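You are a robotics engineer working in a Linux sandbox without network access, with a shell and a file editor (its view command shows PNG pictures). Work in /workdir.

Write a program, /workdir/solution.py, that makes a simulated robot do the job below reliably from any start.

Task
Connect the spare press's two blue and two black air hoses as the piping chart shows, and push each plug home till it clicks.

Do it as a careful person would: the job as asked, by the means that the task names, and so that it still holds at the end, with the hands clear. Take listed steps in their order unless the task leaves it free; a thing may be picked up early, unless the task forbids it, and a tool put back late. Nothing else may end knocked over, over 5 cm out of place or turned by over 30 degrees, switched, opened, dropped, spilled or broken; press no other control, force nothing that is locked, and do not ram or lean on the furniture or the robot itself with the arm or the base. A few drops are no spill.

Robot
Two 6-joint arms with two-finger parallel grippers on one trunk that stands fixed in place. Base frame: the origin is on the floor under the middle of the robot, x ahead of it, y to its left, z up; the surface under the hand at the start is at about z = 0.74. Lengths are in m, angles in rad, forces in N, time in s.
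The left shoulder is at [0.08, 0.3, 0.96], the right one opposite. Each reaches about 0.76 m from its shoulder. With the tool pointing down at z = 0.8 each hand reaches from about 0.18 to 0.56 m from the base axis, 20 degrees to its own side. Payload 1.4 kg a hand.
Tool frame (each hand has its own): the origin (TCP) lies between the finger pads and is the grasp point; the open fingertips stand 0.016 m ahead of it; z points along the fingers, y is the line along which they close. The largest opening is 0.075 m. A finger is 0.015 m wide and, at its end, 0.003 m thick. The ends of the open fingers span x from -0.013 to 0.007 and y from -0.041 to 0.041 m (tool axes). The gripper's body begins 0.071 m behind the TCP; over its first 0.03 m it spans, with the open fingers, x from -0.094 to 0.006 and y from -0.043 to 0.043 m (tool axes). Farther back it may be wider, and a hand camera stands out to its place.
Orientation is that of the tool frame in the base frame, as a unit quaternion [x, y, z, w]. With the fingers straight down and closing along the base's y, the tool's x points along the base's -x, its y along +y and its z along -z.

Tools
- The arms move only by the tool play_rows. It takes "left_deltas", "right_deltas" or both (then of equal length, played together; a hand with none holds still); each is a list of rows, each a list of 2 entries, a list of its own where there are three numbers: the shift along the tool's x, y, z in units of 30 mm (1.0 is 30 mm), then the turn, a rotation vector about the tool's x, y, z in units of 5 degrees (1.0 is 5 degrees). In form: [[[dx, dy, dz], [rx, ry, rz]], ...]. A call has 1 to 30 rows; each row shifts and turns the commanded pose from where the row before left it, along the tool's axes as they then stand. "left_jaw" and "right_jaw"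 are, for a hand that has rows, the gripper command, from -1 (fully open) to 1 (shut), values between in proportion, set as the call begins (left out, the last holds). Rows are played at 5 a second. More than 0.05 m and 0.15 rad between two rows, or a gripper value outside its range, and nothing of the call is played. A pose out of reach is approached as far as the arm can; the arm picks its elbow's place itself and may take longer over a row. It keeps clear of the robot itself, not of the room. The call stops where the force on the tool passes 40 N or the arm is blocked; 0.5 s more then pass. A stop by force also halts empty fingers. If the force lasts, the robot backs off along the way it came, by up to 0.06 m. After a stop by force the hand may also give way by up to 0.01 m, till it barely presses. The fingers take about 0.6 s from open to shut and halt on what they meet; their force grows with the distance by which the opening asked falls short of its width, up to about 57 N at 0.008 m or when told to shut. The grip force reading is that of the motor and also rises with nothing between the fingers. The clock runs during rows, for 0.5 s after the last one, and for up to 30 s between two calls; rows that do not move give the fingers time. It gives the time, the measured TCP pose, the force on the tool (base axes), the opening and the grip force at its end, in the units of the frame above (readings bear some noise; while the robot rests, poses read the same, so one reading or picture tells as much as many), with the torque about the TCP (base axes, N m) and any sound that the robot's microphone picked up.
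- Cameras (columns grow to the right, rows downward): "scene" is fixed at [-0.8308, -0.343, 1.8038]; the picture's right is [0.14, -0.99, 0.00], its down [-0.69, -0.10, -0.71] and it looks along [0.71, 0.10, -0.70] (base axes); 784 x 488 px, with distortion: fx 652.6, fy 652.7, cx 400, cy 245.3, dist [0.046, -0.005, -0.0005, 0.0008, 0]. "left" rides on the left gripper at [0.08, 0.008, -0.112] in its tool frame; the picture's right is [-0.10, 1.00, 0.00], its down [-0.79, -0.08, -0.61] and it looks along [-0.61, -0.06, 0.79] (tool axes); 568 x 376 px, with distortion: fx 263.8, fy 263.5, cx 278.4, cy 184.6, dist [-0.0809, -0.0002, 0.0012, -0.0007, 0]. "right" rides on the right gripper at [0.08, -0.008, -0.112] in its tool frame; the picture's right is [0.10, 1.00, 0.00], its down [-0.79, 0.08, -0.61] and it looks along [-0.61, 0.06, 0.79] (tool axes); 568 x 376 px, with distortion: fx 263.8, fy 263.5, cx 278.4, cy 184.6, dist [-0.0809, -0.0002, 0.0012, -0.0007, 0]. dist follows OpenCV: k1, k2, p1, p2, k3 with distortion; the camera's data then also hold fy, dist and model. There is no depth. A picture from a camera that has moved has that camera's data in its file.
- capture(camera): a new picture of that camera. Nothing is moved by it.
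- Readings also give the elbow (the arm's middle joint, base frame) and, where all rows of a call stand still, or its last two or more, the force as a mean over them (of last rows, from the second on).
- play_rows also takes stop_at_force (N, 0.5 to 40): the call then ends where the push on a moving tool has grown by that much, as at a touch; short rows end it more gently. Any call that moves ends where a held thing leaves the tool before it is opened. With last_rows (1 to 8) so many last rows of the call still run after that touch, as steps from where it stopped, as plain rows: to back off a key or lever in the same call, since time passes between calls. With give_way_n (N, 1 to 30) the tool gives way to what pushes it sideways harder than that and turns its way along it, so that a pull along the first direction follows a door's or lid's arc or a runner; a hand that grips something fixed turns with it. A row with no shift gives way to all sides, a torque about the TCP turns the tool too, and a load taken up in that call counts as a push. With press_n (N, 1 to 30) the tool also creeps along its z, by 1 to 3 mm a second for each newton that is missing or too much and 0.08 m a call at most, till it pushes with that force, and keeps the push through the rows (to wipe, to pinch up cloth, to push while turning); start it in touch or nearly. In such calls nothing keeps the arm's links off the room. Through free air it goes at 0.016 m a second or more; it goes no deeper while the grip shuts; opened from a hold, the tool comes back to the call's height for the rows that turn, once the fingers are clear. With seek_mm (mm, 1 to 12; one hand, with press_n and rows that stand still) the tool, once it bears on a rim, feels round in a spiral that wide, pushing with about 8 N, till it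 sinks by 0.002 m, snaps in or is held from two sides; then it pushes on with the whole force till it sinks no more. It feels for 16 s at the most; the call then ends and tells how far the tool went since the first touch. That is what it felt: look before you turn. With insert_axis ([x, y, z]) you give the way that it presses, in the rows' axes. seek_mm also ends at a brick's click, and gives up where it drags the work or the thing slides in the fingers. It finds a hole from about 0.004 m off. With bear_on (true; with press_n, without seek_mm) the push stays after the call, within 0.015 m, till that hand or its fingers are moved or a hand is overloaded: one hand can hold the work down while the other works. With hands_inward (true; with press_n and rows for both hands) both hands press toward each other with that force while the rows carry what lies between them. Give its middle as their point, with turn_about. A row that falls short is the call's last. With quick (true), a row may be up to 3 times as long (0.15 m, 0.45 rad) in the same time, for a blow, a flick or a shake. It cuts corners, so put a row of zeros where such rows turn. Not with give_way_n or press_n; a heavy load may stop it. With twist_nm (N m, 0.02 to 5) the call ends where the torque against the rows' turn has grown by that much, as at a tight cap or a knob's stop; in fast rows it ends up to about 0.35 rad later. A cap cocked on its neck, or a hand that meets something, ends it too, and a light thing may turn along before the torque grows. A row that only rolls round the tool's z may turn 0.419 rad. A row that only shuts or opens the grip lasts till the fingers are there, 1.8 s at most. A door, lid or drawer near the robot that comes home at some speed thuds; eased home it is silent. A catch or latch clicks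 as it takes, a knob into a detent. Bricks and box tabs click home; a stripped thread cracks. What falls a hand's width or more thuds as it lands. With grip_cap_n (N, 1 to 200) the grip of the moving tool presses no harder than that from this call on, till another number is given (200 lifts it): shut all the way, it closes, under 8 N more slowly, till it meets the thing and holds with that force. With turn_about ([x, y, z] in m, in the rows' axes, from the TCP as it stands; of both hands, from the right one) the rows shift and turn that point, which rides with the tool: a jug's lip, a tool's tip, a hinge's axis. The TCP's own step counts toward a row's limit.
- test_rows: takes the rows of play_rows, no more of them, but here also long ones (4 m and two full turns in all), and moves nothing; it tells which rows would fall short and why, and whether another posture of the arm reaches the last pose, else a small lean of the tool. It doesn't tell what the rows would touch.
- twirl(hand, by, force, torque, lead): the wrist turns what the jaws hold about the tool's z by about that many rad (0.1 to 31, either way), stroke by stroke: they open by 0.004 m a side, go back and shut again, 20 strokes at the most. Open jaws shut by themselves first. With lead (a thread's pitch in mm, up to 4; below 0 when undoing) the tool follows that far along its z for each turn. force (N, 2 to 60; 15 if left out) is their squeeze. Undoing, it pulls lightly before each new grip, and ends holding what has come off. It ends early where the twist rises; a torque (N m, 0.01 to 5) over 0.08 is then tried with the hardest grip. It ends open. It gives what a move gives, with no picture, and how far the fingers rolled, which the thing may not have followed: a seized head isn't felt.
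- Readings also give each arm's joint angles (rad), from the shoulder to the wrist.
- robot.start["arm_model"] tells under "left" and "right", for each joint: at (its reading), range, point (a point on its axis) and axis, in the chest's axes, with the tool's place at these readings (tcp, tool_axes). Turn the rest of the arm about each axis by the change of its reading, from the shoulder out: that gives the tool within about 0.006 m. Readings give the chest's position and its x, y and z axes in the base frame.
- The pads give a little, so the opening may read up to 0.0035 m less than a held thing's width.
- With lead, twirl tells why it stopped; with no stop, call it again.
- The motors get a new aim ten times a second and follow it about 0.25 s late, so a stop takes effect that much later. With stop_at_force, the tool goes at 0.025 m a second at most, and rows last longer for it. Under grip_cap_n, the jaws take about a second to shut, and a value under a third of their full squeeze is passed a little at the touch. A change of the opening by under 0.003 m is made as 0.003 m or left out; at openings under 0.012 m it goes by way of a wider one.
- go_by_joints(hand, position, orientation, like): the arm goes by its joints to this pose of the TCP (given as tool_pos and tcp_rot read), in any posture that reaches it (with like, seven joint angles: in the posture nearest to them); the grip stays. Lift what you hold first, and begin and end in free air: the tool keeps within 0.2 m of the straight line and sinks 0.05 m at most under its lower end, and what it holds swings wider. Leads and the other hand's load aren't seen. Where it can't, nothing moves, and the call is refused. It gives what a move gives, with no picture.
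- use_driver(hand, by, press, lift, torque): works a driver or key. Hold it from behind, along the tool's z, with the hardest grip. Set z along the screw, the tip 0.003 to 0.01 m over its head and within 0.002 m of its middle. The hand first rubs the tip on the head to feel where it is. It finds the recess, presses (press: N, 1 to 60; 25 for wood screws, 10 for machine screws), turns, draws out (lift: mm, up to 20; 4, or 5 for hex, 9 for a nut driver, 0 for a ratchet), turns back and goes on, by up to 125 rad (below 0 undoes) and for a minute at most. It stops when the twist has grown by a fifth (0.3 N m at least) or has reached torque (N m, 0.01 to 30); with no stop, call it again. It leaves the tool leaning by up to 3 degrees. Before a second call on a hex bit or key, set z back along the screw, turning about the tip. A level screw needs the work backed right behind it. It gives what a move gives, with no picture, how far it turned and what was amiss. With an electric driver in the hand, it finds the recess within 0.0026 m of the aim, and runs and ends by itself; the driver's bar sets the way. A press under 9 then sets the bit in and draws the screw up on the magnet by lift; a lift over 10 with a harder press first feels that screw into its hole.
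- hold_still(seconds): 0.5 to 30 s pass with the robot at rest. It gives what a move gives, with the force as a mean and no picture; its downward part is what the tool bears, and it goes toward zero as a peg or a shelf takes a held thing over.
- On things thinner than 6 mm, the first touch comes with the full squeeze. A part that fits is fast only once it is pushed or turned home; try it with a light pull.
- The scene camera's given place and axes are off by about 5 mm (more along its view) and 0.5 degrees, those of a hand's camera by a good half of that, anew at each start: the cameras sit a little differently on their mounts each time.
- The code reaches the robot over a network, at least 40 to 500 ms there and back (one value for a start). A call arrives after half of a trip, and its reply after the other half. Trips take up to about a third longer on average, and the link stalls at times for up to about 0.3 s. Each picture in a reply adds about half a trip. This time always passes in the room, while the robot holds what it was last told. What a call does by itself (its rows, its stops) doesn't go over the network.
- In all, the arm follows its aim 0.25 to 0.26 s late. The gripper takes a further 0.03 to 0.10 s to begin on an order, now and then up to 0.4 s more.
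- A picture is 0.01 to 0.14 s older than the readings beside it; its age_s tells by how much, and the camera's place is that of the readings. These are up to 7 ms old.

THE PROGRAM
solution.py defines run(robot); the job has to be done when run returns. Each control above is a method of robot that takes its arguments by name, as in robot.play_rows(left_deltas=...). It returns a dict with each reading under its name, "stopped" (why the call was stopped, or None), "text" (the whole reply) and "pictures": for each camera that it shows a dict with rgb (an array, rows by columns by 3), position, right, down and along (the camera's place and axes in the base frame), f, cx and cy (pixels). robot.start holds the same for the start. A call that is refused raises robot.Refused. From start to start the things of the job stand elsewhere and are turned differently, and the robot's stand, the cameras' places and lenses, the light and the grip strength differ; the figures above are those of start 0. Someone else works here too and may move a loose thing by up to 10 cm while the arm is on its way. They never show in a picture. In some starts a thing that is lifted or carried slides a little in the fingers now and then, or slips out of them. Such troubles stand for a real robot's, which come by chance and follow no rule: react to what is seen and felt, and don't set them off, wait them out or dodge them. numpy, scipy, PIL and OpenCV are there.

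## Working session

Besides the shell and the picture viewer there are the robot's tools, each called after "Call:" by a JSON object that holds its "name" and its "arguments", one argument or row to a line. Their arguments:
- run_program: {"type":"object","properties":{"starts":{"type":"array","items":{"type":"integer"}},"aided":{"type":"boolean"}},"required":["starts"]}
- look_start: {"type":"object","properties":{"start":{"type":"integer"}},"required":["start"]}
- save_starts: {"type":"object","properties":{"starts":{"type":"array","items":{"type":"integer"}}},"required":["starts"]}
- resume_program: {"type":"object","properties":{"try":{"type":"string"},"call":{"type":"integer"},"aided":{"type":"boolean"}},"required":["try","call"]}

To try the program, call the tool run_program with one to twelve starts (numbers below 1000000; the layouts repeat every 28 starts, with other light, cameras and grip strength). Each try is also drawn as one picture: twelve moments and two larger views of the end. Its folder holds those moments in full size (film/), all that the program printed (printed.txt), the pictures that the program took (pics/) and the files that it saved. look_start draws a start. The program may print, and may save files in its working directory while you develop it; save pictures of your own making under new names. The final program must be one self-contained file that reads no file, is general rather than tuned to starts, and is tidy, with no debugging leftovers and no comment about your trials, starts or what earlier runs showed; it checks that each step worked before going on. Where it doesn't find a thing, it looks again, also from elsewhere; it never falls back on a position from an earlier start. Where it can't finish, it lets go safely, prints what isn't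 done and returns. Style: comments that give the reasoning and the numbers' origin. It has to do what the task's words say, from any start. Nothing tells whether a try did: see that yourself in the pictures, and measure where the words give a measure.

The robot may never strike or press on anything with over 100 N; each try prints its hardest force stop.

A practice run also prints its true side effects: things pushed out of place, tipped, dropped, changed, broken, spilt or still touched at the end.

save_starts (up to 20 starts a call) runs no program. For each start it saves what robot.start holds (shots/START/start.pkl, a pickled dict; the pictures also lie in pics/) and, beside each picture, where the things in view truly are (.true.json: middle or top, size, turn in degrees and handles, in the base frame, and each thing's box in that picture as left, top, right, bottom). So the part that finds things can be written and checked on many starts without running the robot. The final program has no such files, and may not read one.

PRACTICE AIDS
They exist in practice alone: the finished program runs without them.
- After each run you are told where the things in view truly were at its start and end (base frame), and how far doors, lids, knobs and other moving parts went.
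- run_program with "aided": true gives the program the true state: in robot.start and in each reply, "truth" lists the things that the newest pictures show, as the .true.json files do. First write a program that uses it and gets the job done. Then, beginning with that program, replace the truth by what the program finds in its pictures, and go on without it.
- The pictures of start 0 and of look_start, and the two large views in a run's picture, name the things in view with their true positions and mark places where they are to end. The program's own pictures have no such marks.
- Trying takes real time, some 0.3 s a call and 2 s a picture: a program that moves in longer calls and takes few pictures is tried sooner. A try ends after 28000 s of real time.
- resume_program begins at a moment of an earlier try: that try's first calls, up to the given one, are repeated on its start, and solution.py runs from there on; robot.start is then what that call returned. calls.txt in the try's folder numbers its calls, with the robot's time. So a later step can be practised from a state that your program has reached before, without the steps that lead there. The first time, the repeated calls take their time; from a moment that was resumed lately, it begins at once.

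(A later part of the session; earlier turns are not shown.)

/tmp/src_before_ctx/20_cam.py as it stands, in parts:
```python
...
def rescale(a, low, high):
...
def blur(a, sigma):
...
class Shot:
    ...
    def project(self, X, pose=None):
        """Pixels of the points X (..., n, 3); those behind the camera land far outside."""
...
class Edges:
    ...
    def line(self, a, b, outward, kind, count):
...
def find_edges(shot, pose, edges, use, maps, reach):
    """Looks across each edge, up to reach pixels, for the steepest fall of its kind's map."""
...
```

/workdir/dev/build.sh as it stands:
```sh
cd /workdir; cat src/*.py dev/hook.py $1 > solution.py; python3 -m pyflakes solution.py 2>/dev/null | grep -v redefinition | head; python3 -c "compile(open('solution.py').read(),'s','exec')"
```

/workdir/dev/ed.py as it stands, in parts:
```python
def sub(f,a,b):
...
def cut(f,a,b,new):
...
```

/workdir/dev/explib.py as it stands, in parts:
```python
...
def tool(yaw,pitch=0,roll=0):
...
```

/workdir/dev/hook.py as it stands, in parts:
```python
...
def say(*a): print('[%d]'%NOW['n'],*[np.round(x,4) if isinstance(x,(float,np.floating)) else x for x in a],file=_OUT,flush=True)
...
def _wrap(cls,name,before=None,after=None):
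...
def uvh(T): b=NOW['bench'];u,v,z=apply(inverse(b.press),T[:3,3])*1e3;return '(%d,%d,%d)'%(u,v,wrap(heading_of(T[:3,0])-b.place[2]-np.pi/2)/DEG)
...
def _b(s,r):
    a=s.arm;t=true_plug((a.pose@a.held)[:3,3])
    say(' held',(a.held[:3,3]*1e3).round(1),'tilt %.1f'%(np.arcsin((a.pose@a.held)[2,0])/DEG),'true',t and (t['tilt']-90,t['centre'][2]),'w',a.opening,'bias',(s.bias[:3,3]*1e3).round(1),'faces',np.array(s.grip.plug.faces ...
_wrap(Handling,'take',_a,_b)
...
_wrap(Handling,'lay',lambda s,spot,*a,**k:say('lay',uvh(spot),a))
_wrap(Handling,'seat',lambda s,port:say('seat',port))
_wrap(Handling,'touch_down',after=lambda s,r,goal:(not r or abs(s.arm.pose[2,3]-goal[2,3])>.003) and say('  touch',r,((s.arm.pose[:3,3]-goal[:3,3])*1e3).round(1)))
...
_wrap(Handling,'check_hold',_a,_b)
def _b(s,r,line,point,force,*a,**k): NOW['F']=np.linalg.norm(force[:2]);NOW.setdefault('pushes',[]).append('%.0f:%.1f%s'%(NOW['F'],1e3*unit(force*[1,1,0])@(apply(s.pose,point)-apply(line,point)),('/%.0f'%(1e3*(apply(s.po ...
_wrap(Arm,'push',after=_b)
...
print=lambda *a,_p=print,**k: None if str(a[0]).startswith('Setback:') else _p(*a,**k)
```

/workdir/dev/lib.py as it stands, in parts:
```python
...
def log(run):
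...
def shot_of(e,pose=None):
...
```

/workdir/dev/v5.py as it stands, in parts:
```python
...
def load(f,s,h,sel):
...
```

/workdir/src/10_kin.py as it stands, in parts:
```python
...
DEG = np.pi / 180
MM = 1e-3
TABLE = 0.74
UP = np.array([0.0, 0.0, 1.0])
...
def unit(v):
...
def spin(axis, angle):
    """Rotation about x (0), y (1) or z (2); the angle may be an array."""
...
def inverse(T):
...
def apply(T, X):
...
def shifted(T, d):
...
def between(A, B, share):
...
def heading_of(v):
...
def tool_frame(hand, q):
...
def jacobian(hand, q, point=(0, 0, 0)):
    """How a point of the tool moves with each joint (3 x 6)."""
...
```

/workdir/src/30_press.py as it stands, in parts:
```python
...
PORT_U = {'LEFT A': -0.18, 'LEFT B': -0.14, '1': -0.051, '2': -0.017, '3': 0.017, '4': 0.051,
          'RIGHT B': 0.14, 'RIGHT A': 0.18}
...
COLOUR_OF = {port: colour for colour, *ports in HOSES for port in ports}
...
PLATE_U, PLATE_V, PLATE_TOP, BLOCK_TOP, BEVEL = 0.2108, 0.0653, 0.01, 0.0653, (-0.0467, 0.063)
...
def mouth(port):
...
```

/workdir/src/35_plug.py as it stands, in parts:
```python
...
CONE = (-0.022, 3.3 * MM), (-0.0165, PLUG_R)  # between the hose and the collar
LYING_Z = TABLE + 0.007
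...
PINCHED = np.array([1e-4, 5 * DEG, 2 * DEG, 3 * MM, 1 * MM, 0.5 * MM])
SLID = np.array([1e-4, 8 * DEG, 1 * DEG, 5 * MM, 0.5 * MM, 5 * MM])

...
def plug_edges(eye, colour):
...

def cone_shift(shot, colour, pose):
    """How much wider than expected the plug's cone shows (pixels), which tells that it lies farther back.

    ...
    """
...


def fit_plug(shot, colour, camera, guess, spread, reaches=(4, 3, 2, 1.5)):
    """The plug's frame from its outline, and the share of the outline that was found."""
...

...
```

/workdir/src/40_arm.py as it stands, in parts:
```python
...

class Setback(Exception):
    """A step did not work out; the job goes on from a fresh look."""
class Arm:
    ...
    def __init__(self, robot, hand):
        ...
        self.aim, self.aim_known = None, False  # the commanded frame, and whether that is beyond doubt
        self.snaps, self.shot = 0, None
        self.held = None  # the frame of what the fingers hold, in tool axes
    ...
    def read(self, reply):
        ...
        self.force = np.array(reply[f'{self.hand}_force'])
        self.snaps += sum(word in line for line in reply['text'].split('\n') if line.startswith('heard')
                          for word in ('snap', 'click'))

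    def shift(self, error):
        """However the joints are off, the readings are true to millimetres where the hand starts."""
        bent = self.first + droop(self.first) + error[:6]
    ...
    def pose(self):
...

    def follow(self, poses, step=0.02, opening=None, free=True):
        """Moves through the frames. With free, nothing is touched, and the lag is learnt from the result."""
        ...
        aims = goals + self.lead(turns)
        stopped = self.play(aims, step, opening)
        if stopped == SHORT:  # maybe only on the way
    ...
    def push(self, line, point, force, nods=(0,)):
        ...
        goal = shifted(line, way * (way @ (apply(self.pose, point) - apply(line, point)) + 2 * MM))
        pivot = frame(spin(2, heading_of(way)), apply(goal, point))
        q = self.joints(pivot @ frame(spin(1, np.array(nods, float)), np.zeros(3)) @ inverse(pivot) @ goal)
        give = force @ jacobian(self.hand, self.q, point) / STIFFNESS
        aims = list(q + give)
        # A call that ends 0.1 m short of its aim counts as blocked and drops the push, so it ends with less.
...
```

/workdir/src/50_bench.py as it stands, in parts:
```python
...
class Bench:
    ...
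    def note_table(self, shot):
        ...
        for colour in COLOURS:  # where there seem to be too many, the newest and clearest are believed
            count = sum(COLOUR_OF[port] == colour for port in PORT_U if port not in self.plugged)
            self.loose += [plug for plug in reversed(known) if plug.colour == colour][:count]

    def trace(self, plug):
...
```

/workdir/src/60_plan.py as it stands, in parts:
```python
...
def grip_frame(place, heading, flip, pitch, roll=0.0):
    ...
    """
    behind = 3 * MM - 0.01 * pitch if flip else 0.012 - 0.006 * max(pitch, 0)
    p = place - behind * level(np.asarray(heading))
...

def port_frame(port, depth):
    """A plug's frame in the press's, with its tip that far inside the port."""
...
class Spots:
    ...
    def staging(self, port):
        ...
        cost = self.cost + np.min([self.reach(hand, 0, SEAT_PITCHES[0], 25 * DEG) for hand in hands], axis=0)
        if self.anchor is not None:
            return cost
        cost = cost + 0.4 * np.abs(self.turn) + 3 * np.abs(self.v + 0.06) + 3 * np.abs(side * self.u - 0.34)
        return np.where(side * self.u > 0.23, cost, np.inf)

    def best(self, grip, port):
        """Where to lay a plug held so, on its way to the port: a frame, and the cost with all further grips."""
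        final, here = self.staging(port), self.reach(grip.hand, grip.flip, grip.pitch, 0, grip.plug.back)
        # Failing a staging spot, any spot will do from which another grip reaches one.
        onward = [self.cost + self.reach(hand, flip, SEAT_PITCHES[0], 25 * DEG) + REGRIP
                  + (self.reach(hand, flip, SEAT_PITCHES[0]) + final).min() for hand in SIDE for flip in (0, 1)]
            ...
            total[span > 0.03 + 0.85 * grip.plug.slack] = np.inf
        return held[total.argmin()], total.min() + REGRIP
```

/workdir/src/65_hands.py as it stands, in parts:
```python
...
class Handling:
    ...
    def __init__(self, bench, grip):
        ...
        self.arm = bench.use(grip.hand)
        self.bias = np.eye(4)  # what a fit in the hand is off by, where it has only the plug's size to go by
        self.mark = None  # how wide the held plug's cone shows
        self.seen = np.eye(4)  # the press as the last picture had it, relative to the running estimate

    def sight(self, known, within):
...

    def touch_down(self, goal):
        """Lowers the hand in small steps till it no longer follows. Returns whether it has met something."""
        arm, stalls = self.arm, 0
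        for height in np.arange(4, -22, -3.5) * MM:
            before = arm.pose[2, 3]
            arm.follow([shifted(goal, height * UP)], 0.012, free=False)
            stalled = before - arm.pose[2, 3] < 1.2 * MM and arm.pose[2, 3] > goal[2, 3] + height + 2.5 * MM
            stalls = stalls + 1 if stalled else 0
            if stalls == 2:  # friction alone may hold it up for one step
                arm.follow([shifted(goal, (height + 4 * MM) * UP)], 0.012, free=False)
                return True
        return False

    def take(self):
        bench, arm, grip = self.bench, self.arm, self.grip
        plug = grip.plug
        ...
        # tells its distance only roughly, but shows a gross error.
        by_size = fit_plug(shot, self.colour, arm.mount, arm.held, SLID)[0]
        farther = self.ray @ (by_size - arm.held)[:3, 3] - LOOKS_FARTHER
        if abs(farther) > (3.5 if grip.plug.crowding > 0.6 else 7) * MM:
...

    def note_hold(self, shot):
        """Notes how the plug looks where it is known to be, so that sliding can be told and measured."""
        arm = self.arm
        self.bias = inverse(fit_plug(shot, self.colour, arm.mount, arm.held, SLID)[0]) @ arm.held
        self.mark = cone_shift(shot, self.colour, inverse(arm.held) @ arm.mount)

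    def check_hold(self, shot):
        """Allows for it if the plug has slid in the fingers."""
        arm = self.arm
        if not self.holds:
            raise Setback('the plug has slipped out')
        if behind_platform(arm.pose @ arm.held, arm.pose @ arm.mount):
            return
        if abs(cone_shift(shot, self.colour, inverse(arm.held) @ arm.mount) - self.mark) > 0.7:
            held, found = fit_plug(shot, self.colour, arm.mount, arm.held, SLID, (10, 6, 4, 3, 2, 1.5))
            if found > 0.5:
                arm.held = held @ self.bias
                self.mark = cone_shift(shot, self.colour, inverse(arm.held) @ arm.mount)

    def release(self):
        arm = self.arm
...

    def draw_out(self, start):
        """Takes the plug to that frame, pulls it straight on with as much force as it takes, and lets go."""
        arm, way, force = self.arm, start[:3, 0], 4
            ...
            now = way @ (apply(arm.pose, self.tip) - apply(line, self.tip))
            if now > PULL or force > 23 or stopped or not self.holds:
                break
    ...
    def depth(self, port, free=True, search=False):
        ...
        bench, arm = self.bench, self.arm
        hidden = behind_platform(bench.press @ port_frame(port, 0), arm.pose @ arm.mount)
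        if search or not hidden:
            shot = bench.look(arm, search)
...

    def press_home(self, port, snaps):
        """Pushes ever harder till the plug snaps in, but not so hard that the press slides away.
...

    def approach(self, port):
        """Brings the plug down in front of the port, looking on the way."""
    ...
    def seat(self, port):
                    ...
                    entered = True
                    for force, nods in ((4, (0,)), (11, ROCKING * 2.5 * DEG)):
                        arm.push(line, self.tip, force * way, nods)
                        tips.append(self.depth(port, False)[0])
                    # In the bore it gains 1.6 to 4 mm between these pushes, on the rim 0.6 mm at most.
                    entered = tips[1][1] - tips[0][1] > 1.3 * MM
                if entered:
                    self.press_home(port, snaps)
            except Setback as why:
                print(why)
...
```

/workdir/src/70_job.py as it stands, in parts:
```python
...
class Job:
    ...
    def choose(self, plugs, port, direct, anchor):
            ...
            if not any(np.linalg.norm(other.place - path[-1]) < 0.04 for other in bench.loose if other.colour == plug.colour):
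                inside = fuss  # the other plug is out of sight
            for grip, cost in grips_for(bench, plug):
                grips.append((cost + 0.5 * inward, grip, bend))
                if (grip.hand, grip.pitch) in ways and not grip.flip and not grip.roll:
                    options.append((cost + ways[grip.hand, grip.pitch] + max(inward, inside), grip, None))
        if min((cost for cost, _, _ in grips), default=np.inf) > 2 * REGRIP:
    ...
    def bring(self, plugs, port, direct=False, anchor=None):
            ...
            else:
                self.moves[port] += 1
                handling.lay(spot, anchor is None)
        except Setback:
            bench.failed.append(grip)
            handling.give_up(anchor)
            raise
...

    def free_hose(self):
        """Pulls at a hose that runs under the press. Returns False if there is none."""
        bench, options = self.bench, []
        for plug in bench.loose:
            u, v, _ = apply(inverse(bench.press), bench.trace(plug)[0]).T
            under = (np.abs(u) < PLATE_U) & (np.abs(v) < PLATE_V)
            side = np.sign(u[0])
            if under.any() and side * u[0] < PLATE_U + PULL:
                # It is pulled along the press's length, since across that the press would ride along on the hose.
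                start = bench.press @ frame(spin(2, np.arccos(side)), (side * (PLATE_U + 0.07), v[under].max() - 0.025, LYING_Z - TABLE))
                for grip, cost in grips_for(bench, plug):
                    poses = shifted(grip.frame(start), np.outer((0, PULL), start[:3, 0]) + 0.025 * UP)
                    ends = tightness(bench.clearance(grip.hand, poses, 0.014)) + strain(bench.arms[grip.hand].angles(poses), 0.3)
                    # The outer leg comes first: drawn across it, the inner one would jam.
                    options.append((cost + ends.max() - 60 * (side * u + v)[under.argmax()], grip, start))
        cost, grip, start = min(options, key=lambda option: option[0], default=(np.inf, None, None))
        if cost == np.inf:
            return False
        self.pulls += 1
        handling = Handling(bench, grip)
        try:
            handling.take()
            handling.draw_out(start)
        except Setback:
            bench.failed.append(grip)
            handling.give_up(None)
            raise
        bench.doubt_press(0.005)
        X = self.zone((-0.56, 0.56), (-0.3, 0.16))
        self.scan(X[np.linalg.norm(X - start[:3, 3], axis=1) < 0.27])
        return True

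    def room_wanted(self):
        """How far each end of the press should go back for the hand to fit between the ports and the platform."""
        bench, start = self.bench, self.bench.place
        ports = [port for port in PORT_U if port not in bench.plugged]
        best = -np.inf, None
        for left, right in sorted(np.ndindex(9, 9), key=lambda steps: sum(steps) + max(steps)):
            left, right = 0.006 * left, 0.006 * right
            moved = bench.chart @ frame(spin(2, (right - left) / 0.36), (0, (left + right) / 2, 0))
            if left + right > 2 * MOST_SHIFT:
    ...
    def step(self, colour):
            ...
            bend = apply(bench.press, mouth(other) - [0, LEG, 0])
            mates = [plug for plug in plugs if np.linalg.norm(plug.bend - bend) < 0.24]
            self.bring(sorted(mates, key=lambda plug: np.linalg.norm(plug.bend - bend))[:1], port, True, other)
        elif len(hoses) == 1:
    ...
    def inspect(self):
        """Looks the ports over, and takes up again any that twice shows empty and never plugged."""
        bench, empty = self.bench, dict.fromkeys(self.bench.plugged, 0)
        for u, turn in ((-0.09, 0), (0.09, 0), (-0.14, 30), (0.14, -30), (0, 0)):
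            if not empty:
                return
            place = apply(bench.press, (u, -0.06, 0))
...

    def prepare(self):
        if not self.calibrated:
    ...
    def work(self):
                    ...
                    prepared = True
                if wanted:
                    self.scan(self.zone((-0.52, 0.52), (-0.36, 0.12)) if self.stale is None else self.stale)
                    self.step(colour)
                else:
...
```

View /tmp/a.png

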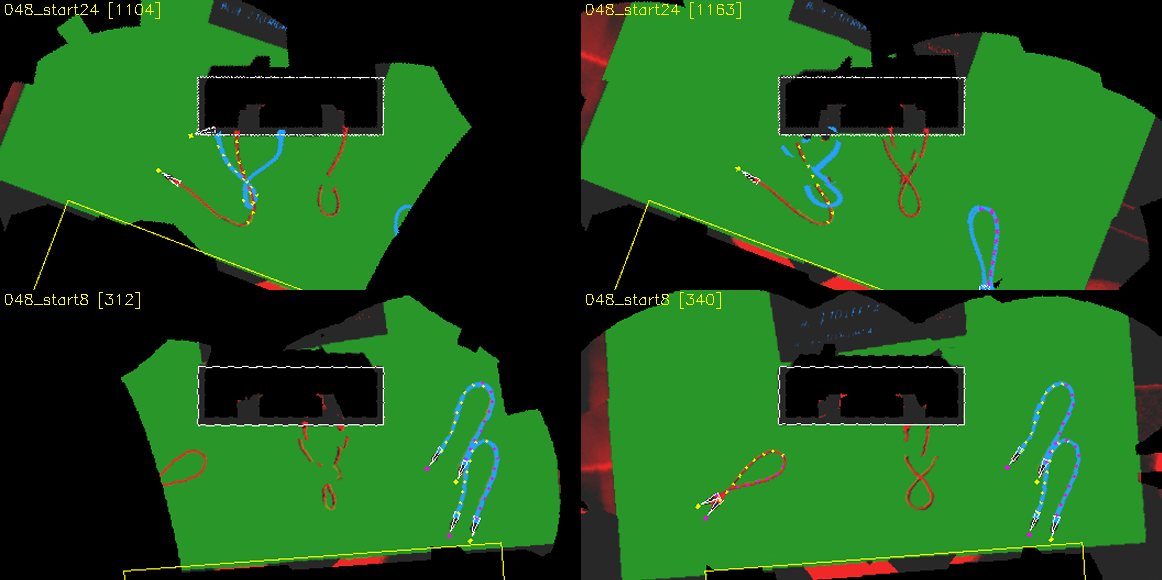

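```bash
cd /workdir && cat > /tmp/t.py <<'E'
exec(open('dev/lib.py').read())
L=log('048_start12')
for e in L:
    if 257<e['n']<=276 or 297<e['n']<=318:
        sh=shot_of(e);t=min([t for t in e['truth'] if 'black hose plug' in t['name']],key=lambda t:np.linalg.norm(t['centre']-e['tool'][:3,3]))
        g=frame(spin(2,heading_of(-e['tool'][:3,0])),t['centre'])
        ray=unit(g[:3,3]-sh.pose[:3,3])
        p,f=fit_plug(sh,'black',sh.pose,g,LYING,(12,9,6,4,3,2,1.5));p2,f2=fit_plug(sh,'black',sh.pose,p,SLID*[1,.5,4,2,8,2])
        print(e['n'],'tip height',round(1e3*(lowest_tip(e['tool'],e['opening'])-TABLE),1),'est-true',((p[:3,3]-t['centre'])*1e3).round(1),round(f,2),'size z',round(1e3*(p2[2,3]-LYING_Z),1),round(f2,2),'view',e['view'] is not None,e['tool'][:3,3].round(3))
M=pickle.load(open('runs/048_start12/moves.pkl','rb'))
for m in M:
    if 264<=m['n']<=276: print(m['n'],m['by'],[round(1e3*tool_frame(m['hand'],q)[2,3],1) for q in (m['aims'][-1],m['q1'])],((m['aims'][-1]-m['q1'])*1e3).round())
E
python3 /tmp/t.py
```

```text
262 tip height 59.2 est-true [-6.8  5.3 -0.3] 0.73 size z -10.0 1.0 view False [ 0.547 -0.139  0.817]
264 tip height 21.4 est-true [-8.3  7.6 -0.6] 0.61 size z -9.4 0.9 view False [ 0.544 -0.139  0.779]
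275 tip height -0.2 est-true [-6.3  9.2 -0.7] 0.53 size z -6.6 0.71 view False [ 0.545 -0.134  0.757]
302 tip height 52.1 est-true [-3.7  4.7 -0.4] 0.69 size z -9.1 0.98 view False [ 0.543 -0.139  0.81 ]
304 tip height 21.4 est-true [-6.4  6.4 -0.4] 0.61 size z -9.6 0.92 view False [ 0.544 -0.14   0.779]
318 tip height -2.2 est-true [ 3.4  4.6 -0.2] 0.73 size z -3.8 0.8 view False [ 0.548 -0.137  0.755]
265 follow [np.float64(769.8), np.float64(782.3)] [ 10.  14.  24. -19.  -6. -15.]
266 follow [np.float64(789.4), np.float64(778.3)] [  6. -27.   9.  -3.  -7.   9.]
267 follow [np.float64(796.0), np.float64(781.7)] [ -6. -27.  -3.   8.  -7. -19.]
268 follow [np.float64(791.9), np.float64(781.9)] [  4. -28.  16. -11.  -7.  -9.]
269 follow [np.float64(762.9), np.float64(775.8)] [-4. 23.  8. -8. -9.  8.]
270 follow [np.float64(764.0), np.float64(770.8)] [  2.  18.  -5. -13.  -8. -13.]
271 follow [np.float64(755.3), np.float64(767.0)] [-4. 22.  5. -6. -6. 12.]
272 follow [np.float64(756.9), np.float64(766.3)] [  3.  26. -11.  -6.  -7. -11.]
273 follow [np.float64(753.4), np.float64(765.3)] [-4. 30. -9. -6. -7. -8.]
274 follow [np.float64(756.9), np.float64(765.2)] [  4.  23. -12.  19.  -8. -10.]
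```

```bash
cd /workdir && cat dev/ed.py; sed -n '/^PRESS_BOXES/,/^def mouth/p' src/30_press.py; sed -n '/^def between/,+6p;/^def rescale/,+4p;/^def joint_room/,+5p' src/*.py
```

```text
def sub(f,a,b):
    f='/workdir/src/'+f if '/' not in f else f
    s=open(f).read();assert s.count(a)==1,(f,a,s.count(a));open(f,'w').write(s.replace(a,b))
def cut(f,a,b,new):
    f='/workdir/src/'+f if '/' not in f else f
    s=open(f).read();i=s.index(a);j=s.index(b,i) if b else len(s);open(f,'w').write(s[:i]+new+s[j:])
PRESS_BOXES = np.array([[(-PLATE_U, -PLATE_V, 0), (PLATE_U, PLATE_V, PLATE_TOP)],
                        [(-0.0705, -0.047, 0), (0.0705, -0.007, BLOCK_TOP)],  # valve
                        [(-0.022, -0.022, 0), (0.022, -0.009, 0.094)],  # its knob
                        [(-0.104, 0.005, 0), (0.104, 0.05, 0.06)],  # rams and work
                        [(-0.195, -0.047, 0), (-0.123, 0.048, BLOCK_TOP)],  # cylinders
                        [(0.123, -0.047, 0), (0.195, 0.048, BLOCK_TOP)],
                        [(-0.125, -0.008, 0), (-0.104, 0.05, 0.086)],  # uprights
                        [(0.104, -0.008, 0), (0.125, 0.05, 0.086)]])


def mouth(port):
def between(A, B, share):
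    return A @ twist(share * untwist(inverse(A) @ B))


def heading_of(v):
    return np.arctan2(v[..., 1], v[..., 0])

def joint_room(q):
    """How far the tightest joint is from its end; negative where out of reach."""
    return np.nan_to_num(np.minimum(q - JOINT_LOW, JOINT_HIGH - q), nan=-1.0).min(-1)


def polar(hand, T):
def rescale(a, low, high):
    return np.clip((a - low) / (high - low), 0, 1)


def blur(a, sigma):
```

```bash
cd /workdir && cat > /tmp/e.py <<'E'
exec(open('/workdir/dev/ed.py').read())
# ---- arm
cut('40_arm.py','    def follow(self, poses','        stopped = self.play(aims, step, opening)','''    def give(self, force, point=(0, 0, 0)):
        """How far the joints' springs give under that force (a vector, N) at a point of the tool."""
        return force @ jacobian(self.hand, self.q, point) / STIFFNESS

    def follow(self, poses, step=0.02, opening=None, free=True, down=0.0):
        """Moves through the frames, bearing down with that force. With free, nothing is touched, and the lag is learnt."""
        goals = self.joints(poses)
        turns = np.diff(np.vstack([self.q, goals]), axis=0)
        aims = goals + self.lead(turns) + self.give(-down * UP)
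''')
cut('40_arm.py','        pivot = frame(spin(2, heading_of(way))','        aims = list(q + give)','''        goals = nodded(goal, point, way, nods)
        q, give = self.joints(goals[~np.isnan(self.angles(goals)).any(1) | (np.array(nods) == 0)]), self.give(force, point)
''')
sub('40_arm.py','class Setback(Exception):','''def nodded(pose, point, way, angles):
    """The frame, tipped by each angle about one of its points, so that the way ahead dips or rises."""
    pivot = frame(spin(2, heading_of(way)), apply(pose, point))
    return pivot @ frame(spin(1, np.array(angles, float)), np.zeros(3)) @ inverse(pivot) @ pose


class Setback(Exception):''')
sub('40_arm.py','self.snaps, self.shot = 0, None','self.snaps, self.pops, self.shot = 0, 0, None  # plugs were heard to snap in and to pop out')
cut('40_arm.py',"        self.snaps += sum(","\n    def shift(","""        heard = ' '.join(line for line in reply['text'].split('\\n') if line.startswith('heard'))
        self.snaps += 'snap' in heard or 'click' in heard
        self.pops += 'pop' in heard
""")
# ---- plug
cut('35_plug.py','def cone_shift(','def fit_plug(','''def landmarks(shot, colour, pose):
    """How far beyond their expected places the collar's end and either flank of the cone show (pixels)."""
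    edges = plug_edges(pose[:3, 3], colour)
    found, normal, _ = find_edges(shot, pose, edges, slice(None), shot.maps, 7)
    beyond = ((found - shot.project(edges.point, pose)) * normal).sum(1)
    x, y, _ = edges.point.T
    cone = (CONE[0][0] < x) & (x < CONE[1][0])
    return np.array([np.median(beyond[edges.outward[:, 0] == 1]), beyond[cone & (y > 0)].mean(), beyond[cone & (y < 0)].mean()])


''')
sub('35_plug.py',"SLID = np","UNSURE = np")
# ---- hands
f='65_hands.py'
sub(f,"""        self.bias = np.eye(4)  # what a fit in the hand is off by, where it has only the plug's size to go by
        self.mark = None  # how wide the held plug's cone shows
        self.seen = np.eye(4)  # the press as the last picture had it, relative to the running estimate
""","""        self.marks = None  # how the held plug showed when it was taken
        self.seen = np.eye(4)  # the press as the last picture had it, relative to the running estimate
        self.blind = False  # whether the platform hides the port
""")
cut(f,"    def touch_down(","    def take(",'''    def touch_down(self, goal):
        """Lowers the hand in small steps till it no longer follows. Returns whether it has met something."""
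        arm = self.arm
        for height in np.arange(4, -22, -3.5) * MM:
            for down in (0, 2.5, 5):  # friction alone may hold it up against a few newtons
                before = arm.pose[2, 3]
                arm.follow([shifted(goal, height * UP)], 0.012, free=False, down=down)
                if before - arm.pose[2, 3] > (1.2 + 0.3 * bool(down)) * MM or arm.pose[2, 3] < goal[2, 3] + height + 2.5 * MM:
                    break
            else:
                arm.follow([shifted(goal, (height + MM) * UP)], 0.012, free=False)
                return True
        return False

''')
sub(f,"arm.held, SLID)[0]\n        farther","arm.held, UNSURE)[0]\n        farther")
cut(f,"    def note_hold(","    def release(",'''    def note_hold(self, shot):
        self.marks = landmarks(shot, self.colour, inverse(self.arm.held) @ self.arm.mount)

    def check_hold(self, shot):
        """Allows for it if the plug has slid in the fingers.

        What lies behind it may mimic one of its edges, so the collar and both flanks have to agree.
        """
        arm = self.arm
        if not self.holds:
            raise Setback('the plug has slipped out')
        if not behind_platform(arm.pose @ arm.held, arm.pose @ arm.mount):
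            ahead, *wider = landmarks(shot, self.colour, inverse(arm.held) @ arm.mount) - self.marks
            if abs(ahead) > 1.2 and (-np.sign(ahead) * np.array(wider) > 0.4).all():
                along = unit(np.cross(np.cross(self.ray, arm.held[:3, 0]), self.ray))
                arm.held = shifted(arm.held, along * ahead / shot.f * np.linalg.norm((arm.held - arm.mount)[:3, 3]))

''')
sub(f,"    def draw_out(self, start):",'''    def drag(self, spot):
        """Draws a pinched hose, whose other end is seated, to that frame on a low and straight way, or till it is taut."""
        arm = self.arm
        for pose in drag_way(arm.pose, self.grip.frame(spot)):
            arm.follow([pose], 0.012, free=False)
            if np.linalg.norm((pose - arm.pose)[:3, 3]) > 0.025:  # about 4 N
                break
        arm.relax()
        self.touch_down(shifted(arm.pose, (self.grip.frame(spot) - arm.pose)[2, 3] * UP))
        self.release()

    def draw_out(self, start):''')
sub(f,"        hidden = behind_platform(bench.press @ port_frame(port, 0), arm.pose @ arm.mount)\n        if search or not hidden:",
      "        self.blind = behind_platform(bench.press @ port_frame(port, 0), arm.pose @ arm.mount)\n        if search or not self.blind:")
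cut(f,"    def press_home(","    def approach(",'''    def rocking(self, port, angle):
        """Nods up and down by that angle, as far as the hand has room."""
        arm, nods = self.arm, ROCKING * angle
        room = self.bench.clearance(arm.hand, nodded(arm.pose, self.tip, self.bench.press[:3, 1], nods), 0.014, port)
        return nods[room > min(room[0], 0) - 2 * MM]

    def press_home(self, port, snaps, height):
        """Pushes ever harder till the plug snaps in. height is that of its tip while it is straight in the bore.

        A straight plug takes 16 to 18 N, and one cocked by 4 degrees more than the press stands at its ends.
        Its tilt is not known that well, so it is rocked up and down through the straight.
        """
        arm, force, lift, slides = self.arm, 15.0, -0.8, 0
        tip, press = self.depth(port, False)
        for angle in np.array([4.5, 4.5, 6, 7.5, 9, 9]) * DEG:
            if slides == 2 or abs(tip[0]) > 7 * MM or abs(tip[2]) > 10 * MM:
                return
            # A hand that sinks or rides up cocks the plug in the fingers, so that is countered.
            lift = np.clip(lift - 0.6 * (tip[2] - height) / MM, -4, 3)
            (line, way), start = self.line_at(port, shifted(press, height * UP)), apply(arm.pose, self.tip)
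            arm.push(line, self.tip, force * way + lift * UP, self.rocking(port, angle))
            slid = way @ (apply(arm.pose, self.tip) - start) - (arm.snaps > snaps) * HOME / 2
            if slid > 5 * MM:
                self.bench.press_slid(port, slid)
            if arm.snaps > snaps:
                return
            before, (tip, press) = apply(press, mouth(port)), self.depth(port, False)
            moved = way @ (apply(press, mouth(port)) - before) > 4 * MM
            force, slides = force + 1.15 * (not moved), slides + moved

''')
sub(f,"""                    for force, nods in ((4, (0,)), (11, ROCKING * 2.5 * DEG)):""","""                    for force, nods in ((4, (0,)), (11, self.rocking(port, 2.5 * DEG))):""")
sub(f,"""                    # In the bore it gains 1.6 to 4 mm between these pushes, on the rim 0.6 mm at most.
                    entered = tips[1][1] - tips[0][1] > 1.3 * MM
                if entered:
                    self.press_home(port, snaps)""","""                    # In the bore it gains 1.6 to 4 mm between these pushes, on the rim 0.6 mm at most.
                    # The joints' readings add what the arm bends.
                    entered = tips[1][1] - tips[0][1] > (3 if self.blind else 1.3) * MM
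                if entered:
                    self.press_home(port, snaps, np.clip(tips[0][2], -1.5 * MM, 1.5 * MM))""")
# ---- plan
f='60_plan.py'
sub(f,"0.012 - 0.006 * max(pitch, 0)","0.013 - 0.006 * max(pitch, 0)")
sub(f,"def port_frame(",'''def drag_way(start, goal):
    """Tool frames from one grip on the table to another, just high enough to pass over hoses."""
    count = int(np.linalg.norm((goal - start)[:3, 3]) / 0.02) + 2
    way = np.array([between(start, goal, share) for share in np.linspace(0, 1, count)])
    way[:, :3, 3] = np.linspace(start[:3, 3], goal[:3, 3], count) + 0.025 * UP
    return way


def port_frame(''')
sub(f,"""        return np.where(side * self.u > 0.23, cost, np.inf)""","""        return np.where((side * self.u > 0.23) & (np.abs(self.turn) < 61 * DEG), cost, np.inf)""")
cut(f,"        if self.anchor is not None:\n            span","        return held[total","""        if self.anchor is not None:
            span = np.linalg.norm(held[:, :3, 3] - apply(self.bench.press, mouth(self.anchor)), axis=1)
            total[span > 0.03 + 0.85 * grip.plug.slack] = np.inf
            if grip.plug.back:
                order = np.argsort(total)
                total[order[40:]] = np.inf
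                for i in order[:40]:
                    way = drag_way(grip.frame(grip.plug.pose), grip.frame(held[i]))
                    total[i] += tightness(self.bench.clearance(grip.hand, way, 0.006).min())
""")
# ---- job
f='70_job.py'
sub(f,"""                inside = fuss  # the other plug is out of sight
""","""                inside = fuss  # the other plug is out of sight
            # A plug that is turned far while its hose stays lying throws a loop in it.
            coiled = fuss * rescale(np.arccos(unit(plug.pose[:3, 0]) @ bench.press[:3, 1]), 75 * DEG, 105 * DEG)
""")
sub(f,"max(inward, inside), grip","max(inward, inside, coiled), grip")
sub(f,"""                self.moves[port] += 1
                handling.lay(spot, anchor is None)""","""                self.moves[port] += 1
                if anchor and grip.plug.back:
                    handling.drag(spot)
                else:
                    handling.lay(spot, anchor is None)""")
sub(f,"""            mates = [plug for plug in plugs if np.linalg.norm(plug.bend - bend) < 0.24]
""","""            mates = [plug for plug in plugs if len(hoses) == 1 or np.linalg.norm(plug.bend - bend) < 0.24
                     or self.across(plug) * np.sign(PORT_U[other]) > 0.1]
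""")
cut(f,"    def free_hose(","    def room_wanted(",'''    def free_hose(self):
        """Pulls at a hose that runs under the press. Returns False if there is none."""
        bench, options = self.bench, []
        for plug in bench.loose:
            u, v, _ = apply(inverse(bench.press), bench.trace(plug)[0]).T
            under = (np.abs(u) < PLATE_U) & (np.abs(v) < PLATE_V)
            if not under.any():
                continue
            side, i = np.sign(u[0]), under.argmax()
            # It is pulled along the press's length, since across that the press would ride along on the hose.
            # Once most of it is out, only the corner is left on it.
            if side * u[0] < PLATE_U + PULL:
                pulls = [(0, (side * (PLATE_U + 0.07), v[under].max() - 0.025), PULL)]
            else:
                pulls = [(slant, (u[i], v[i]) + (0.008 * i - 0.02) * np.array([side * np.cos(slant), -np.sin(slant)]), 0.1)
                         for slant in np.array([35, 50, 65]) * DEG]
            for slant, place, length in pulls:
                start = bench.press @ frame(spin(2, np.arccos(side) - side * slant), (*place, LYING_Z - TABLE))
                for grip, cost in grips_for(bench, plug):
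                    poses = shifted(grip.frame(start), np.outer((0, length), start[:3, 0]) + 0.025 * UP)
                    ends = tightness(bench.clearance(grip.hand, poses, 0.014)) + strain(bench.arms[grip.hand].angles(poses), 0.3)
                    # The outer leg comes first: drawn across it, the inner one would jam.
                    options.append((cost + ends.max() - 60 * (side * u[i] + v[i]) - slant, grip, start, length))
        cost, grip, start, length = min(options, key=lambda option: option[0], default=(np.inf, None, None, None))
        if cost == np.inf:
            return False
        self.pulls += 1
        handling = Handling(bench, grip)
        try:
            handling.take()
            handling.draw_out(start, length)
        except Setback:
            bench.failed.append(grip)
            handling.give_up(None)
            raise
        bench.doubt_press(0.005)
        X = self.zone((-0.56, 0.56), (-0.4, 0.16))
        self.scan(X[np.linalg.norm(X - start[:3, 3], axis=1) < 0.27])
        return True

''')
sub('65_hands.py',"def draw_out(self, start):","def draw_out(self, start, length):")
sub('65_hands.py',"if now > PULL or","if now > length or")
sub('65_hands.py',"pulls it straight on with as much force","pulls it that far straight on with as much force")
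sub(f,"""    def prepare(self):""","""    def survey(self, colour):
        \"\"\"Looks again where things may have moved, and after a setback all over, farther out too if a plug is missing.\"\"\"
        bench = self.bench
        if self.stale is not None:
            self.scan(self.stale)
            return
        self.scan(self.zone((-0.52, 0.52), (-0.36, 0.12)))
        if sum(plug.colour == colour for plug in bench.loose) < bench.unplugged(colour):
            X = self.zone((-0.66, 0.66), (-0.52, 0.24))
            u, v, _ = apply(inverse(bench.press), X).T
            table = np.maximum(bench.ground['table'], 1 - bench.ground['seen'])
            self.scan(X[((np.abs(u) > 0.52) | (np.abs(v + 0.12) > 0.24)) & (blur(table, 8)[cells_of(X)] > 0.5)])

    def prepare(self):""")
sub(f,"""                if wanted:
                    self.scan(self.zone((-0.52, 0.52), (-0.36, 0.12)) if self.stale is None else self.stale)
                    self.step(colour)""","""                if any(arm.pops for arm in bench.arms.values()):
                    self.inspect()
                    raise Setback('a plug was heard to pop out')
                if wanted:
                    self.survey(colour)
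                    self.step(colour)""")
sub(f,"""        bench, empty = self.bench, dict.fromkeys(self.bench.plugged, 0)
""","""        bench, empty = self.bench, dict.fromkeys(self.bench.plugged, 0)
        for arm in bench.arms.values():
            arm.pops = 0
""")
sub('50_bench.py',"""            count = sum(COLOUR_OF[port] == colour for port in PORT_U if port not in self.plugged)
            self.loose += [plug for plug in reversed(known) if plug.colour == colour][:count]
""","""            self.loose += [plug for plug in reversed(known) if plug.colour == colour][:self.unplugged(colour)]

    def unplugged(self, colour):
        return sum(COLOUR_OF[port] == colour for port in PORT_U if port not in self.plugged)
""")
h='/workdir/dev/hook.py'
sub(h,"""'bias',(s.bias[:3,3]*1e3).round(1),'faces',np.array(s.grip.plug.faces)*1e3,""","")
sub(h,"_wrap(Handling,'seat',","_wrap(Handling,'drag',lambda s,spot:say('lay',uvh(spot),'DRAG'),lambda s,r,spot:say('  dragged to',uvh(s.arm.pose)))\n_wrap(Handling,'draw_out',lambda s,spot,n:say('lay',uvh(spot),'PULL',n))\n_wrap(Handling,'seat',")
sub(h,"+('B' if r else '')))","+('B' if r else '')+'^%.1f'%force[2]))")
E
python3 /tmp/e.py; grep -n "self.f\b\|\.f =" src/20_cam.py | head; sh dev/build.sh
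```

```text
(no output)
```

```bash
cd /workdir && sed -n '/^class Shot/,/def shows/p' src/20_cam.py; cat > dev/slide_t3.py <<'E'
exec(open('dev/lib.py').read())
D=pickle.load(open('/tmp/slide.pkl','rb'));hit={}
for g in D[::2]:
    col=g['colour'];S=[shot_of(e) for e in g['looks']];m=g['looks'][0]['mount']
    r0=landmarks(S[0],col,inverse(g['held'])@m)
    for sh in S[1:]:
        for d in [(0,0),(2,0),(-2,0),(0,2),(0,-2),(4,0),(-4,0)]:
            h=g['held']@frame(np.eye(3),(d[0]*MM,0,d[1]*MM))
            a,*w=landmarks(sh,col,inverse(h)@m)-r0
            hit.setdefault(d,[]).append((abs(a)>1.2 and (-np.sign(a)*np.array(w)>.4).all(),a))
for d,v in hit.items(): v=np.array(v);print(d,v[:,0].mean().round(3),len(v),np.median(v[v[:,0]>0,1]) if v[:,0].any() else '')
E
python3 dev/slide_t3.py
```

```text
class Shot:
    """A picture from a hand, with the best known frame of its camera."""

    def __init__(self, picture, pose, opening):
        self.rgb = picture['rgb'].astype(np.float32)
        self.size = np.array(self.rgb.shape[1::-1])
        self.focal = np.array([picture['f'], picture.get('fy', picture['f'])])
        self.centre = np.array([picture['cx'], picture['cy']])
        self.dist = np.array(picture.get('dist', np.zeros(5)), float)
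        self.pose, self.opening = pose, opening
        self.view = None  # the camera's frame relative to the press, where the picture shows that
        self.free = np.ones(self.rgb.shape[:2], bool)
        self.maps = None  # what material each pixel shows

    def project(self, X, pose=None):
        """Pixels of the points X (..., n, 3); those behind the camera land far outside."""
        pose = self.pose if pose is None else pose
        c = (X - pose[..., None, :3, 3]) @ pose[..., :3, :3]
        depth = np.maximum(c[..., 2], 1e-3)
        x, y = c[..., 0] / depth, c[..., 1] / depth
        k1, k2, p1, p2, k3 = self.dist
        r2 = np.minimum(x * x + y * y, 3.0)  # the lens model folds over beyond this
        radial = 1 + r2 * (k1 + r2 * (k2 + r2 * k3))
        xy = np.stack([x * radial + 2 * p1 * x * y + p2 * (r2 + 2 * x * x),
                       y * radial + 2 * p2 * x * y + p1 * (r2 + 2 * y * y)], -1)
        return np.where(x[..., None] ** 2 + y[..., None] ** 2 < 9, xy * self.focal + self.centre, -1e3)

    def shows(self, uv):
(0, 0) 0.006 174 -1.8782330755539305
(2, 0) 0.891 174 -2.5755510944862894
(-2, 0) 0.718 174 2.3563789502758836
(0, 2) 0.856 174 -2.720247449652723
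(0, -2) 0.649 174 2.4530675689372803
(4, 0) 0.868 174 -4.978405190754964
(-4, 0) 0.701 174 4.6849279852441805
```

```bash
cd /workdir && sed -i 's/ahead \/ shot.f \*/ahead \/ shot.focal[1] */' src/65_hands.py && sh dev/build.sh
```

```text
(no output)
```

Call:
{"name": "run_program", "arguments": {
  "starts": [18,52,14,49,16,17],
  "aided": true
}}

```text
start 18: the program ran to its end; ended at 1943 s after 1227 calls; force stops 0; side effects: air hose blue2 is still touched; picture: runs/049_start18/film.png
truly, at the start (base frame, m): blue air hose middle [-0.04, -0.552, 0.747]; blue hose plug middle [-0.152, -0.525, 0.747], turned -118.0 degrees; blue hose plug middle [-0.132, -0.489, 0.747], turned -126.0 degrees; blue air hose middle [0.116, -0.523, 0.744]; blue hose plug middle [0.001, -0.525, 0.747], turned -86.0 degrees; blue hose plug middle [0.008, -0.486, 0.747], turned -89.0 degrees; black air hose middle [0.493, -0.056, 0.746]; black hose plug middle [0.588, -0.12, 0.747], turned 43.0 degrees; black hose plug middle [0.559, -0.148, 0.747], turned 35.0 degrees; black air hose middle [0.418, -0.065, 0.744]; black hose plug middle [0.495, -0.149, 0.747], turned 28.0 degrees; black hose plug middle [0.46, -0.17, 0.747], turned 22.0 degrees; spare press middle [0.279, -0.438, 0.789], turned -137.0 degrees; piping chart middle [0.486, -0.559, 0.873], turned -130.0 degrees
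truly, at the end (base frame, m): blue air hose middle [0.234, -0.271, 0.773]; blue hose plug middle [0.271, -0.377, 0.786], turned 48.0 degrees; blue hose plug middle [0.352, -0.279, 0.785], turned -111.0 degrees; blue air hose middle [0.125, -0.452, 0.796]; blue hose plug middle [0.249, -0.404, 0.786], turned -128.0 degrees; blue hose plug middle [0.124, -0.555, 0.786], turned 41.0 degrees; black air hose middle [0.207, -0.311, 0.777]; black hose plug middle [0.228, -0.429, 0.786], turned 45.0 degrees; black hose plug middle [0.327, -0.31, 0.786], turned 52.0 degrees; black air hose middle [0.103, -0.422, 0.767]; black hose plug middle [0.205, -0.456, 0.786], turned -128.0 degrees; black hose plug middle [0.149, -0.523, 0.785], turned -134.0 degrees; spare press middle [0.293, -0.462, 0.787], turned -130.0 degrees; piping chart middle [0.486, -0.559, 0.873], turned -130.0 degrees
All eight plugs have clicked home.
cpu 91 moves 7 shift [ 8.  7. 26.]

start 52: the program ran to its end; ended at 1777 s after 1087 calls; force stops 0; side effects: none; picture: runs/049_start52/film.png
truly, at the start (base frame, m): blue air hose middle [0.358, -0.359, 0.744]; blue hose plug middle [0.246, -0.372, 0.747], turned -97.0 degrees; blue hose plug middle [0.249, -0.33, 0.747], turned -105.0 degrees; blue air hose middle [0.42, -0.225, 0.744]; blue hose plug middle [0.325, -0.287, 0.747], turned -72.0 degrees; blue hose plug middle [0.309, -0.251, 0.747], turned -78.0 degrees; black air hose middle [0.388, 0.409, 0.744]; black hose plug middle [0.5, 0.43, 0.747], turned 87.0 degrees; black hose plug middle [0.5, 0.389, 0.747], turned 80.0 degrees; black air hose middle [0.358, 0.3, 0.744]; black hose plug middle [0.466, 0.334, 0.747], turned 94.0 degrees; black hose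 plug middle [0.471, 0.292, 0.747], turned 86.0 degrees; spare press middle [0.506, 0.03, 0.789], turned -79.0 degrees
truly, at the end (base frame, m): blue air hose middle [0.371, -0.083, 0.781]; blue hose plug middle [0.474, -0.16, 0.786], turned 97.0 degrees; blue hose plug middle [0.436, 0.031, 0.786], turned 105.0 degrees; blue air hose middle [0.333, 0.098, 0.774]; blue hose plug middle [0.429, 0.066, 0.786], turned -87.0 degrees; blue hose plug middle [0.404, 0.191, 0.786], turned -74.0 degrees; black air hose middle [0.356, -0.086, 0.779]; black hose plug middle [0.466, -0.121, 0.786], turned 96.0 degrees; black hose plug middle [0.449, -0.035, 0.785], turned 102.0 degrees; black air hose middle [0.339, 0.059, 0.767]; black hose plug middle [0.442, 0.0, 0.785], turned 96.0 degrees; black hose plug middle [0.412, 0.152, 0.785], turned 104.0 degrees
All eight plugs have clicked home.
cpu 88 moves 6 shift [0. 1. 1.]

start 14: the program ran to its end; ended at 3171 s after 1816 calls; force stops 0; side effects: air hose blue1 is still touched; picture: runs/049_start14/film.png
truly, at the start (base frame, m): blue air hose middle [-0.002, -0.52, 0.747]; blue hose plug middle [-0.102, -0.465, 0.747], turned -132.0 degrees; blue hose plug middle [-0.074, -0.436, 0.747], turned -140.0 degrees; blue air hose middle [0.037, -0.56, 0.747]; blue hose plug middle [-0.066, -0.509, 0.747], turned -131.0 degrees; blue hose plug middle [-0.038, -0.479, 0.747], turned -138.0 degrees; black air hose middle [0.493, -0.056, 0.744]; black hose plug middle [0.587, -0.12, 0.747], turned 42.0 degrees; black hose plug middle [0.557, -0.15, 0.747], turned 34.0 degrees; black air hose middle [0.386, -0.106, 0.744]; black hose plug middle [0.489, -0.154, 0.747], turned 52.0 degrees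; black hose plug middle [0.465, -0.187, 0.747], turned 44.0 degrees; spare press middle [0.275, -0.437, 0.787], turned -129.0 degrees; piping chart middle [0.441, -0.594, 0.873], turned -135.0 degrees
truly, at the end (base frame, m): blue air hose middle [0.132, -0.461, 0.822]; blue hose plug middle [0.14, -0.563, 0.786], turned -129.0 degrees; blue hose plug middle [0.253, -0.404, 0.785], turned -124.0 degrees; blue air hose middle [0.233, -0.27, 0.768]; blue hose plug middle [0.274, -0.375, 0.786], turned 49.0 degrees; blue hose plug middle [0.347, -0.271, 0.785], turned 55.0 degrees; black air hose middle [0.203, -0.315, 0.775]; black hose plug middle [0.235, -0.431, 0.787], turned 53.0 degrees; black hose plug middle [0.324, -0.304, 0.785], turned 57.0 degrees; black air hose middle [0.104, -0.439, 0.773]; black hose plug middle [0.164, -0.531, 0.785], turned 49.0 degrees; black hose plug middle [0.214, -0.46, 0.785], turned 57.0 degrees; spare press middle [0.302, -0.458, 0.787], turned -125.0 degrees; piping chart middle [0.442, -0.594, 0.873], turned -135.0 degrees
All eight plugs have clicked home.
cpu 132 moves 7 shift [ 4. -2. 35.]

start 49: the program ran to its end; ended at 1448 s after 753 calls; force stops 0; side effects: none; picture: runs/049_start49/film.png
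truly, at the start (base frame, m): blue air hose middle [0.418, 0.08, 0.744]; blue hose plug middle [0.341, -0.003, 0.747], turned -55.0 degrees; blue hose plug middle [0.317, 0.03, 0.747], turned -63.0 degrees; blue air hose middle [0.41, 0.222, 0.744]; blue hose plug middle [0.36, 0.121, 0.747], turned -39.0 degrees; blue hose plug middle [0.327, 0.145, 0.747], turned -47.0 degrees; black air hose middle [-0.086, 0.635, 0.745]; black hose plug middle [-0.022, 0.729, 0.747], turned 132.0 degrees; black hose plug middle [0.007, 0.7, 0.747], turned 125.0 degrees; black air hose middle [-0.052, 0.568, 0.744]; black hose plug middle [0.023, 0.653, 0.747], turned 125.0 degrees; black hose plug middle [0.048, 0.619, 0.747], turned 117.0 degrees; spare press middle [0.242, 0.469, 0.787], turned -56.0 degrees; piping chart middle [0.449, 0.584, 0.873], turned -44.0 degrees
truly, at the end (base frame, m): blue air hose middle [0.187, 0.338, 0.787]; blue hose plug middle [0.312, 0.303, 0.786], turned 119.0 degrees; blue hose plug middle [0.204, 0.466, 0.786], turned 125.0 degrees; blue air hose middle [0.071, 0.494, 0.77]; blue hose plug middle [0.184, 0.495, 0.786], turned 119.0 degrees; blue hose plug middle [0.113, 0.601, 0.786], turned 126.0 degrees; black air hose middle [0.182, 0.314, 0.773]; black hose plug middle [0.29, 0.336, 0.786], turned 120.0 degrees; black hose plug middle [0.241, 0.409, 0.786], turned 124.0 degrees; black air hose middle [0.103, 0.453, 0.773]; black hose plug middle [0.222, 0.438, 0.785], turned 119.0 degrees; black hose plug middle [0.136, 0.567, 0.785], turned 126.0 degrees; spare press middle [0.271, 0.491, 0.787], turned -56.0 degrees; piping chart middle [0.451, 0.585, 0.873], turned -45.0 degrees
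All eight plugs have clicked home.
cpu 55 moves 3 shift [-1. -1. 38.]

start 16: the program ran to its end; ended at 3310 s after 1803 calls; force stops 0; side effects: none; picture: runs/049_start16/film.png
truly, at the start (base frame, m): blue air hose middle [0.072, -0.648, 0.745]; blue hose plug middle [-0.057, -0.62, 0.747], turned -120.0 degrees; blue hose plug middle [0.065, -0.515, 0.747], turned -176.0 degrees; blue air hose middle [-0.049, -0.537, 0.744]; blue hose plug middle [-0.12, -0.447, 0.747], turned -155.0 degrees; blue hose plug middle [-0.084, -0.429, 0.747], turned -161.0 degrees; black air hose middle [0.492, -0.058, 0.744]; black hose plug middle [0.586, -0.121, 0.747], turned 43.0 degrees; black hose plug middle [0.557, -0.15, 0.747], turned 35.0 degrees; black air hose middle [0.328, -0.084, 0.744]; black hose plug middle [0.442, -0.077, 0.747], turned 81.0 degrees; black hose plug middle [0.436, -0.118, 0.747], turned 72.0 degrees; spare press middle [0.279, -0.431, 0.787], turned -140.0 degrees; piping chart middle [0.464, -0.562, 0.873], turned -142.0 degrees
truly, at the end (base frame, m): blue air hose middle [0.291, -0.258, 0.767]; blue hose plug middle [0.301, -0.371, 0.786], turned 33.0 degrees; blue air hose middle [0.056, -0.425, 0.759]; black air hose middle [0.111, -0.407, 0.771]; black hose plug middle [0.22, -0.435, 0.786], turned -142.0 degrees; black hose plug middle [0.152, -0.49, 0.786], turned -145.0 degrees; black air hose middle [0.25, -0.292, 0.781]; black hose plug middle [0.248, -0.413, 0.786], turned 33.0 degrees; black hose plug middle [0.369, -0.316, 0.786], turned 42.0 degrees
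the press is not where it was
the press is not where it was
Not done: blue plug in port 2
cpu 136 moves 4 shift [-1. -3. 38.]

start 17: the program ran to its end; ended at 1372 s after 891 calls; force stops 0; side effects: none; picture: runs/049_start17/film.png
truly, at the start (base frame, m): blue air hose middle [0.489, 0.115, 0.744]; blue hose plug middle [0.425, 0.022, 0.747], turned -48.0 degrees; blue hose plug middle [0.396, 0.052, 0.747], turned -56.0 degrees; blue air hose middle [0.321, 0.157, 0.744]; blue hose plug middle [0.279, 0.052, 0.747], turned -35.0 degrees; blue hose plug middle [0.244, 0.074, 0.747], turned -43.0 degrees; black air hose middle [-0.085, 0.635, 0.744]; black hose plug middle [-0.021, 0.729, 0.747], turned 132.0 degrees; black hose plug middle [0.008, 0.699, 0.747], turned 125.0 degrees; black air hose middle [-0.018, 0.567, 0.744]; black hose plug middle [0.033, 0.668, 0.747], turned 140.0 degrees; black hose plug middle [0.066, 0.643, 0.747], turned 132.0 degrees; spare press middle [0.269, 0.469, 0.787], turned -53.0 degrees; piping chart middle [0.457, 0.597, 0.873], turned -45.0 degrees
truly, at the end (base frame, m): blue air hose middle [0.093, 0.484, 0.776]; blue hose plug middle [0.208, 0.489, 0.786], turned 121.0 degrees; blue hose plug middle [0.134, 0.592, 0.785], turned 128.0 degrees; blue air hose middle [0.217, 0.329, 0.781]; blue hose plug middle [0.342, 0.301, 0.786], turned 121.0 degrees; blue hose plug middle [0.229, 0.46, 0.786], turned 128.0 degrees; black air hose middle [0.129, 0.444, 0.774]; black hose plug middle [0.248, 0.433, 0.785], turned 120.0 degrees; black hose plug middle [0.157, 0.56, 0.785], turned 128.0 degrees; black air hose middle [0.205, 0.318, 0.78]; black hose plug middle [0.319, 0.333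, 0.786], turned 122.0 degrees; black hose plug middle [0.268, 0.405, 0.786], turned 126.0 degrees; spare press middle [0.295, 0.488, 0.787], turned -54.0 degrees; piping chart middle [0.457, 0.597, 0.873], turned -45.0 degrees
All eight plugs have clicked home.
cpu 65 moves 3 shift [-0. -1. 32.]
```

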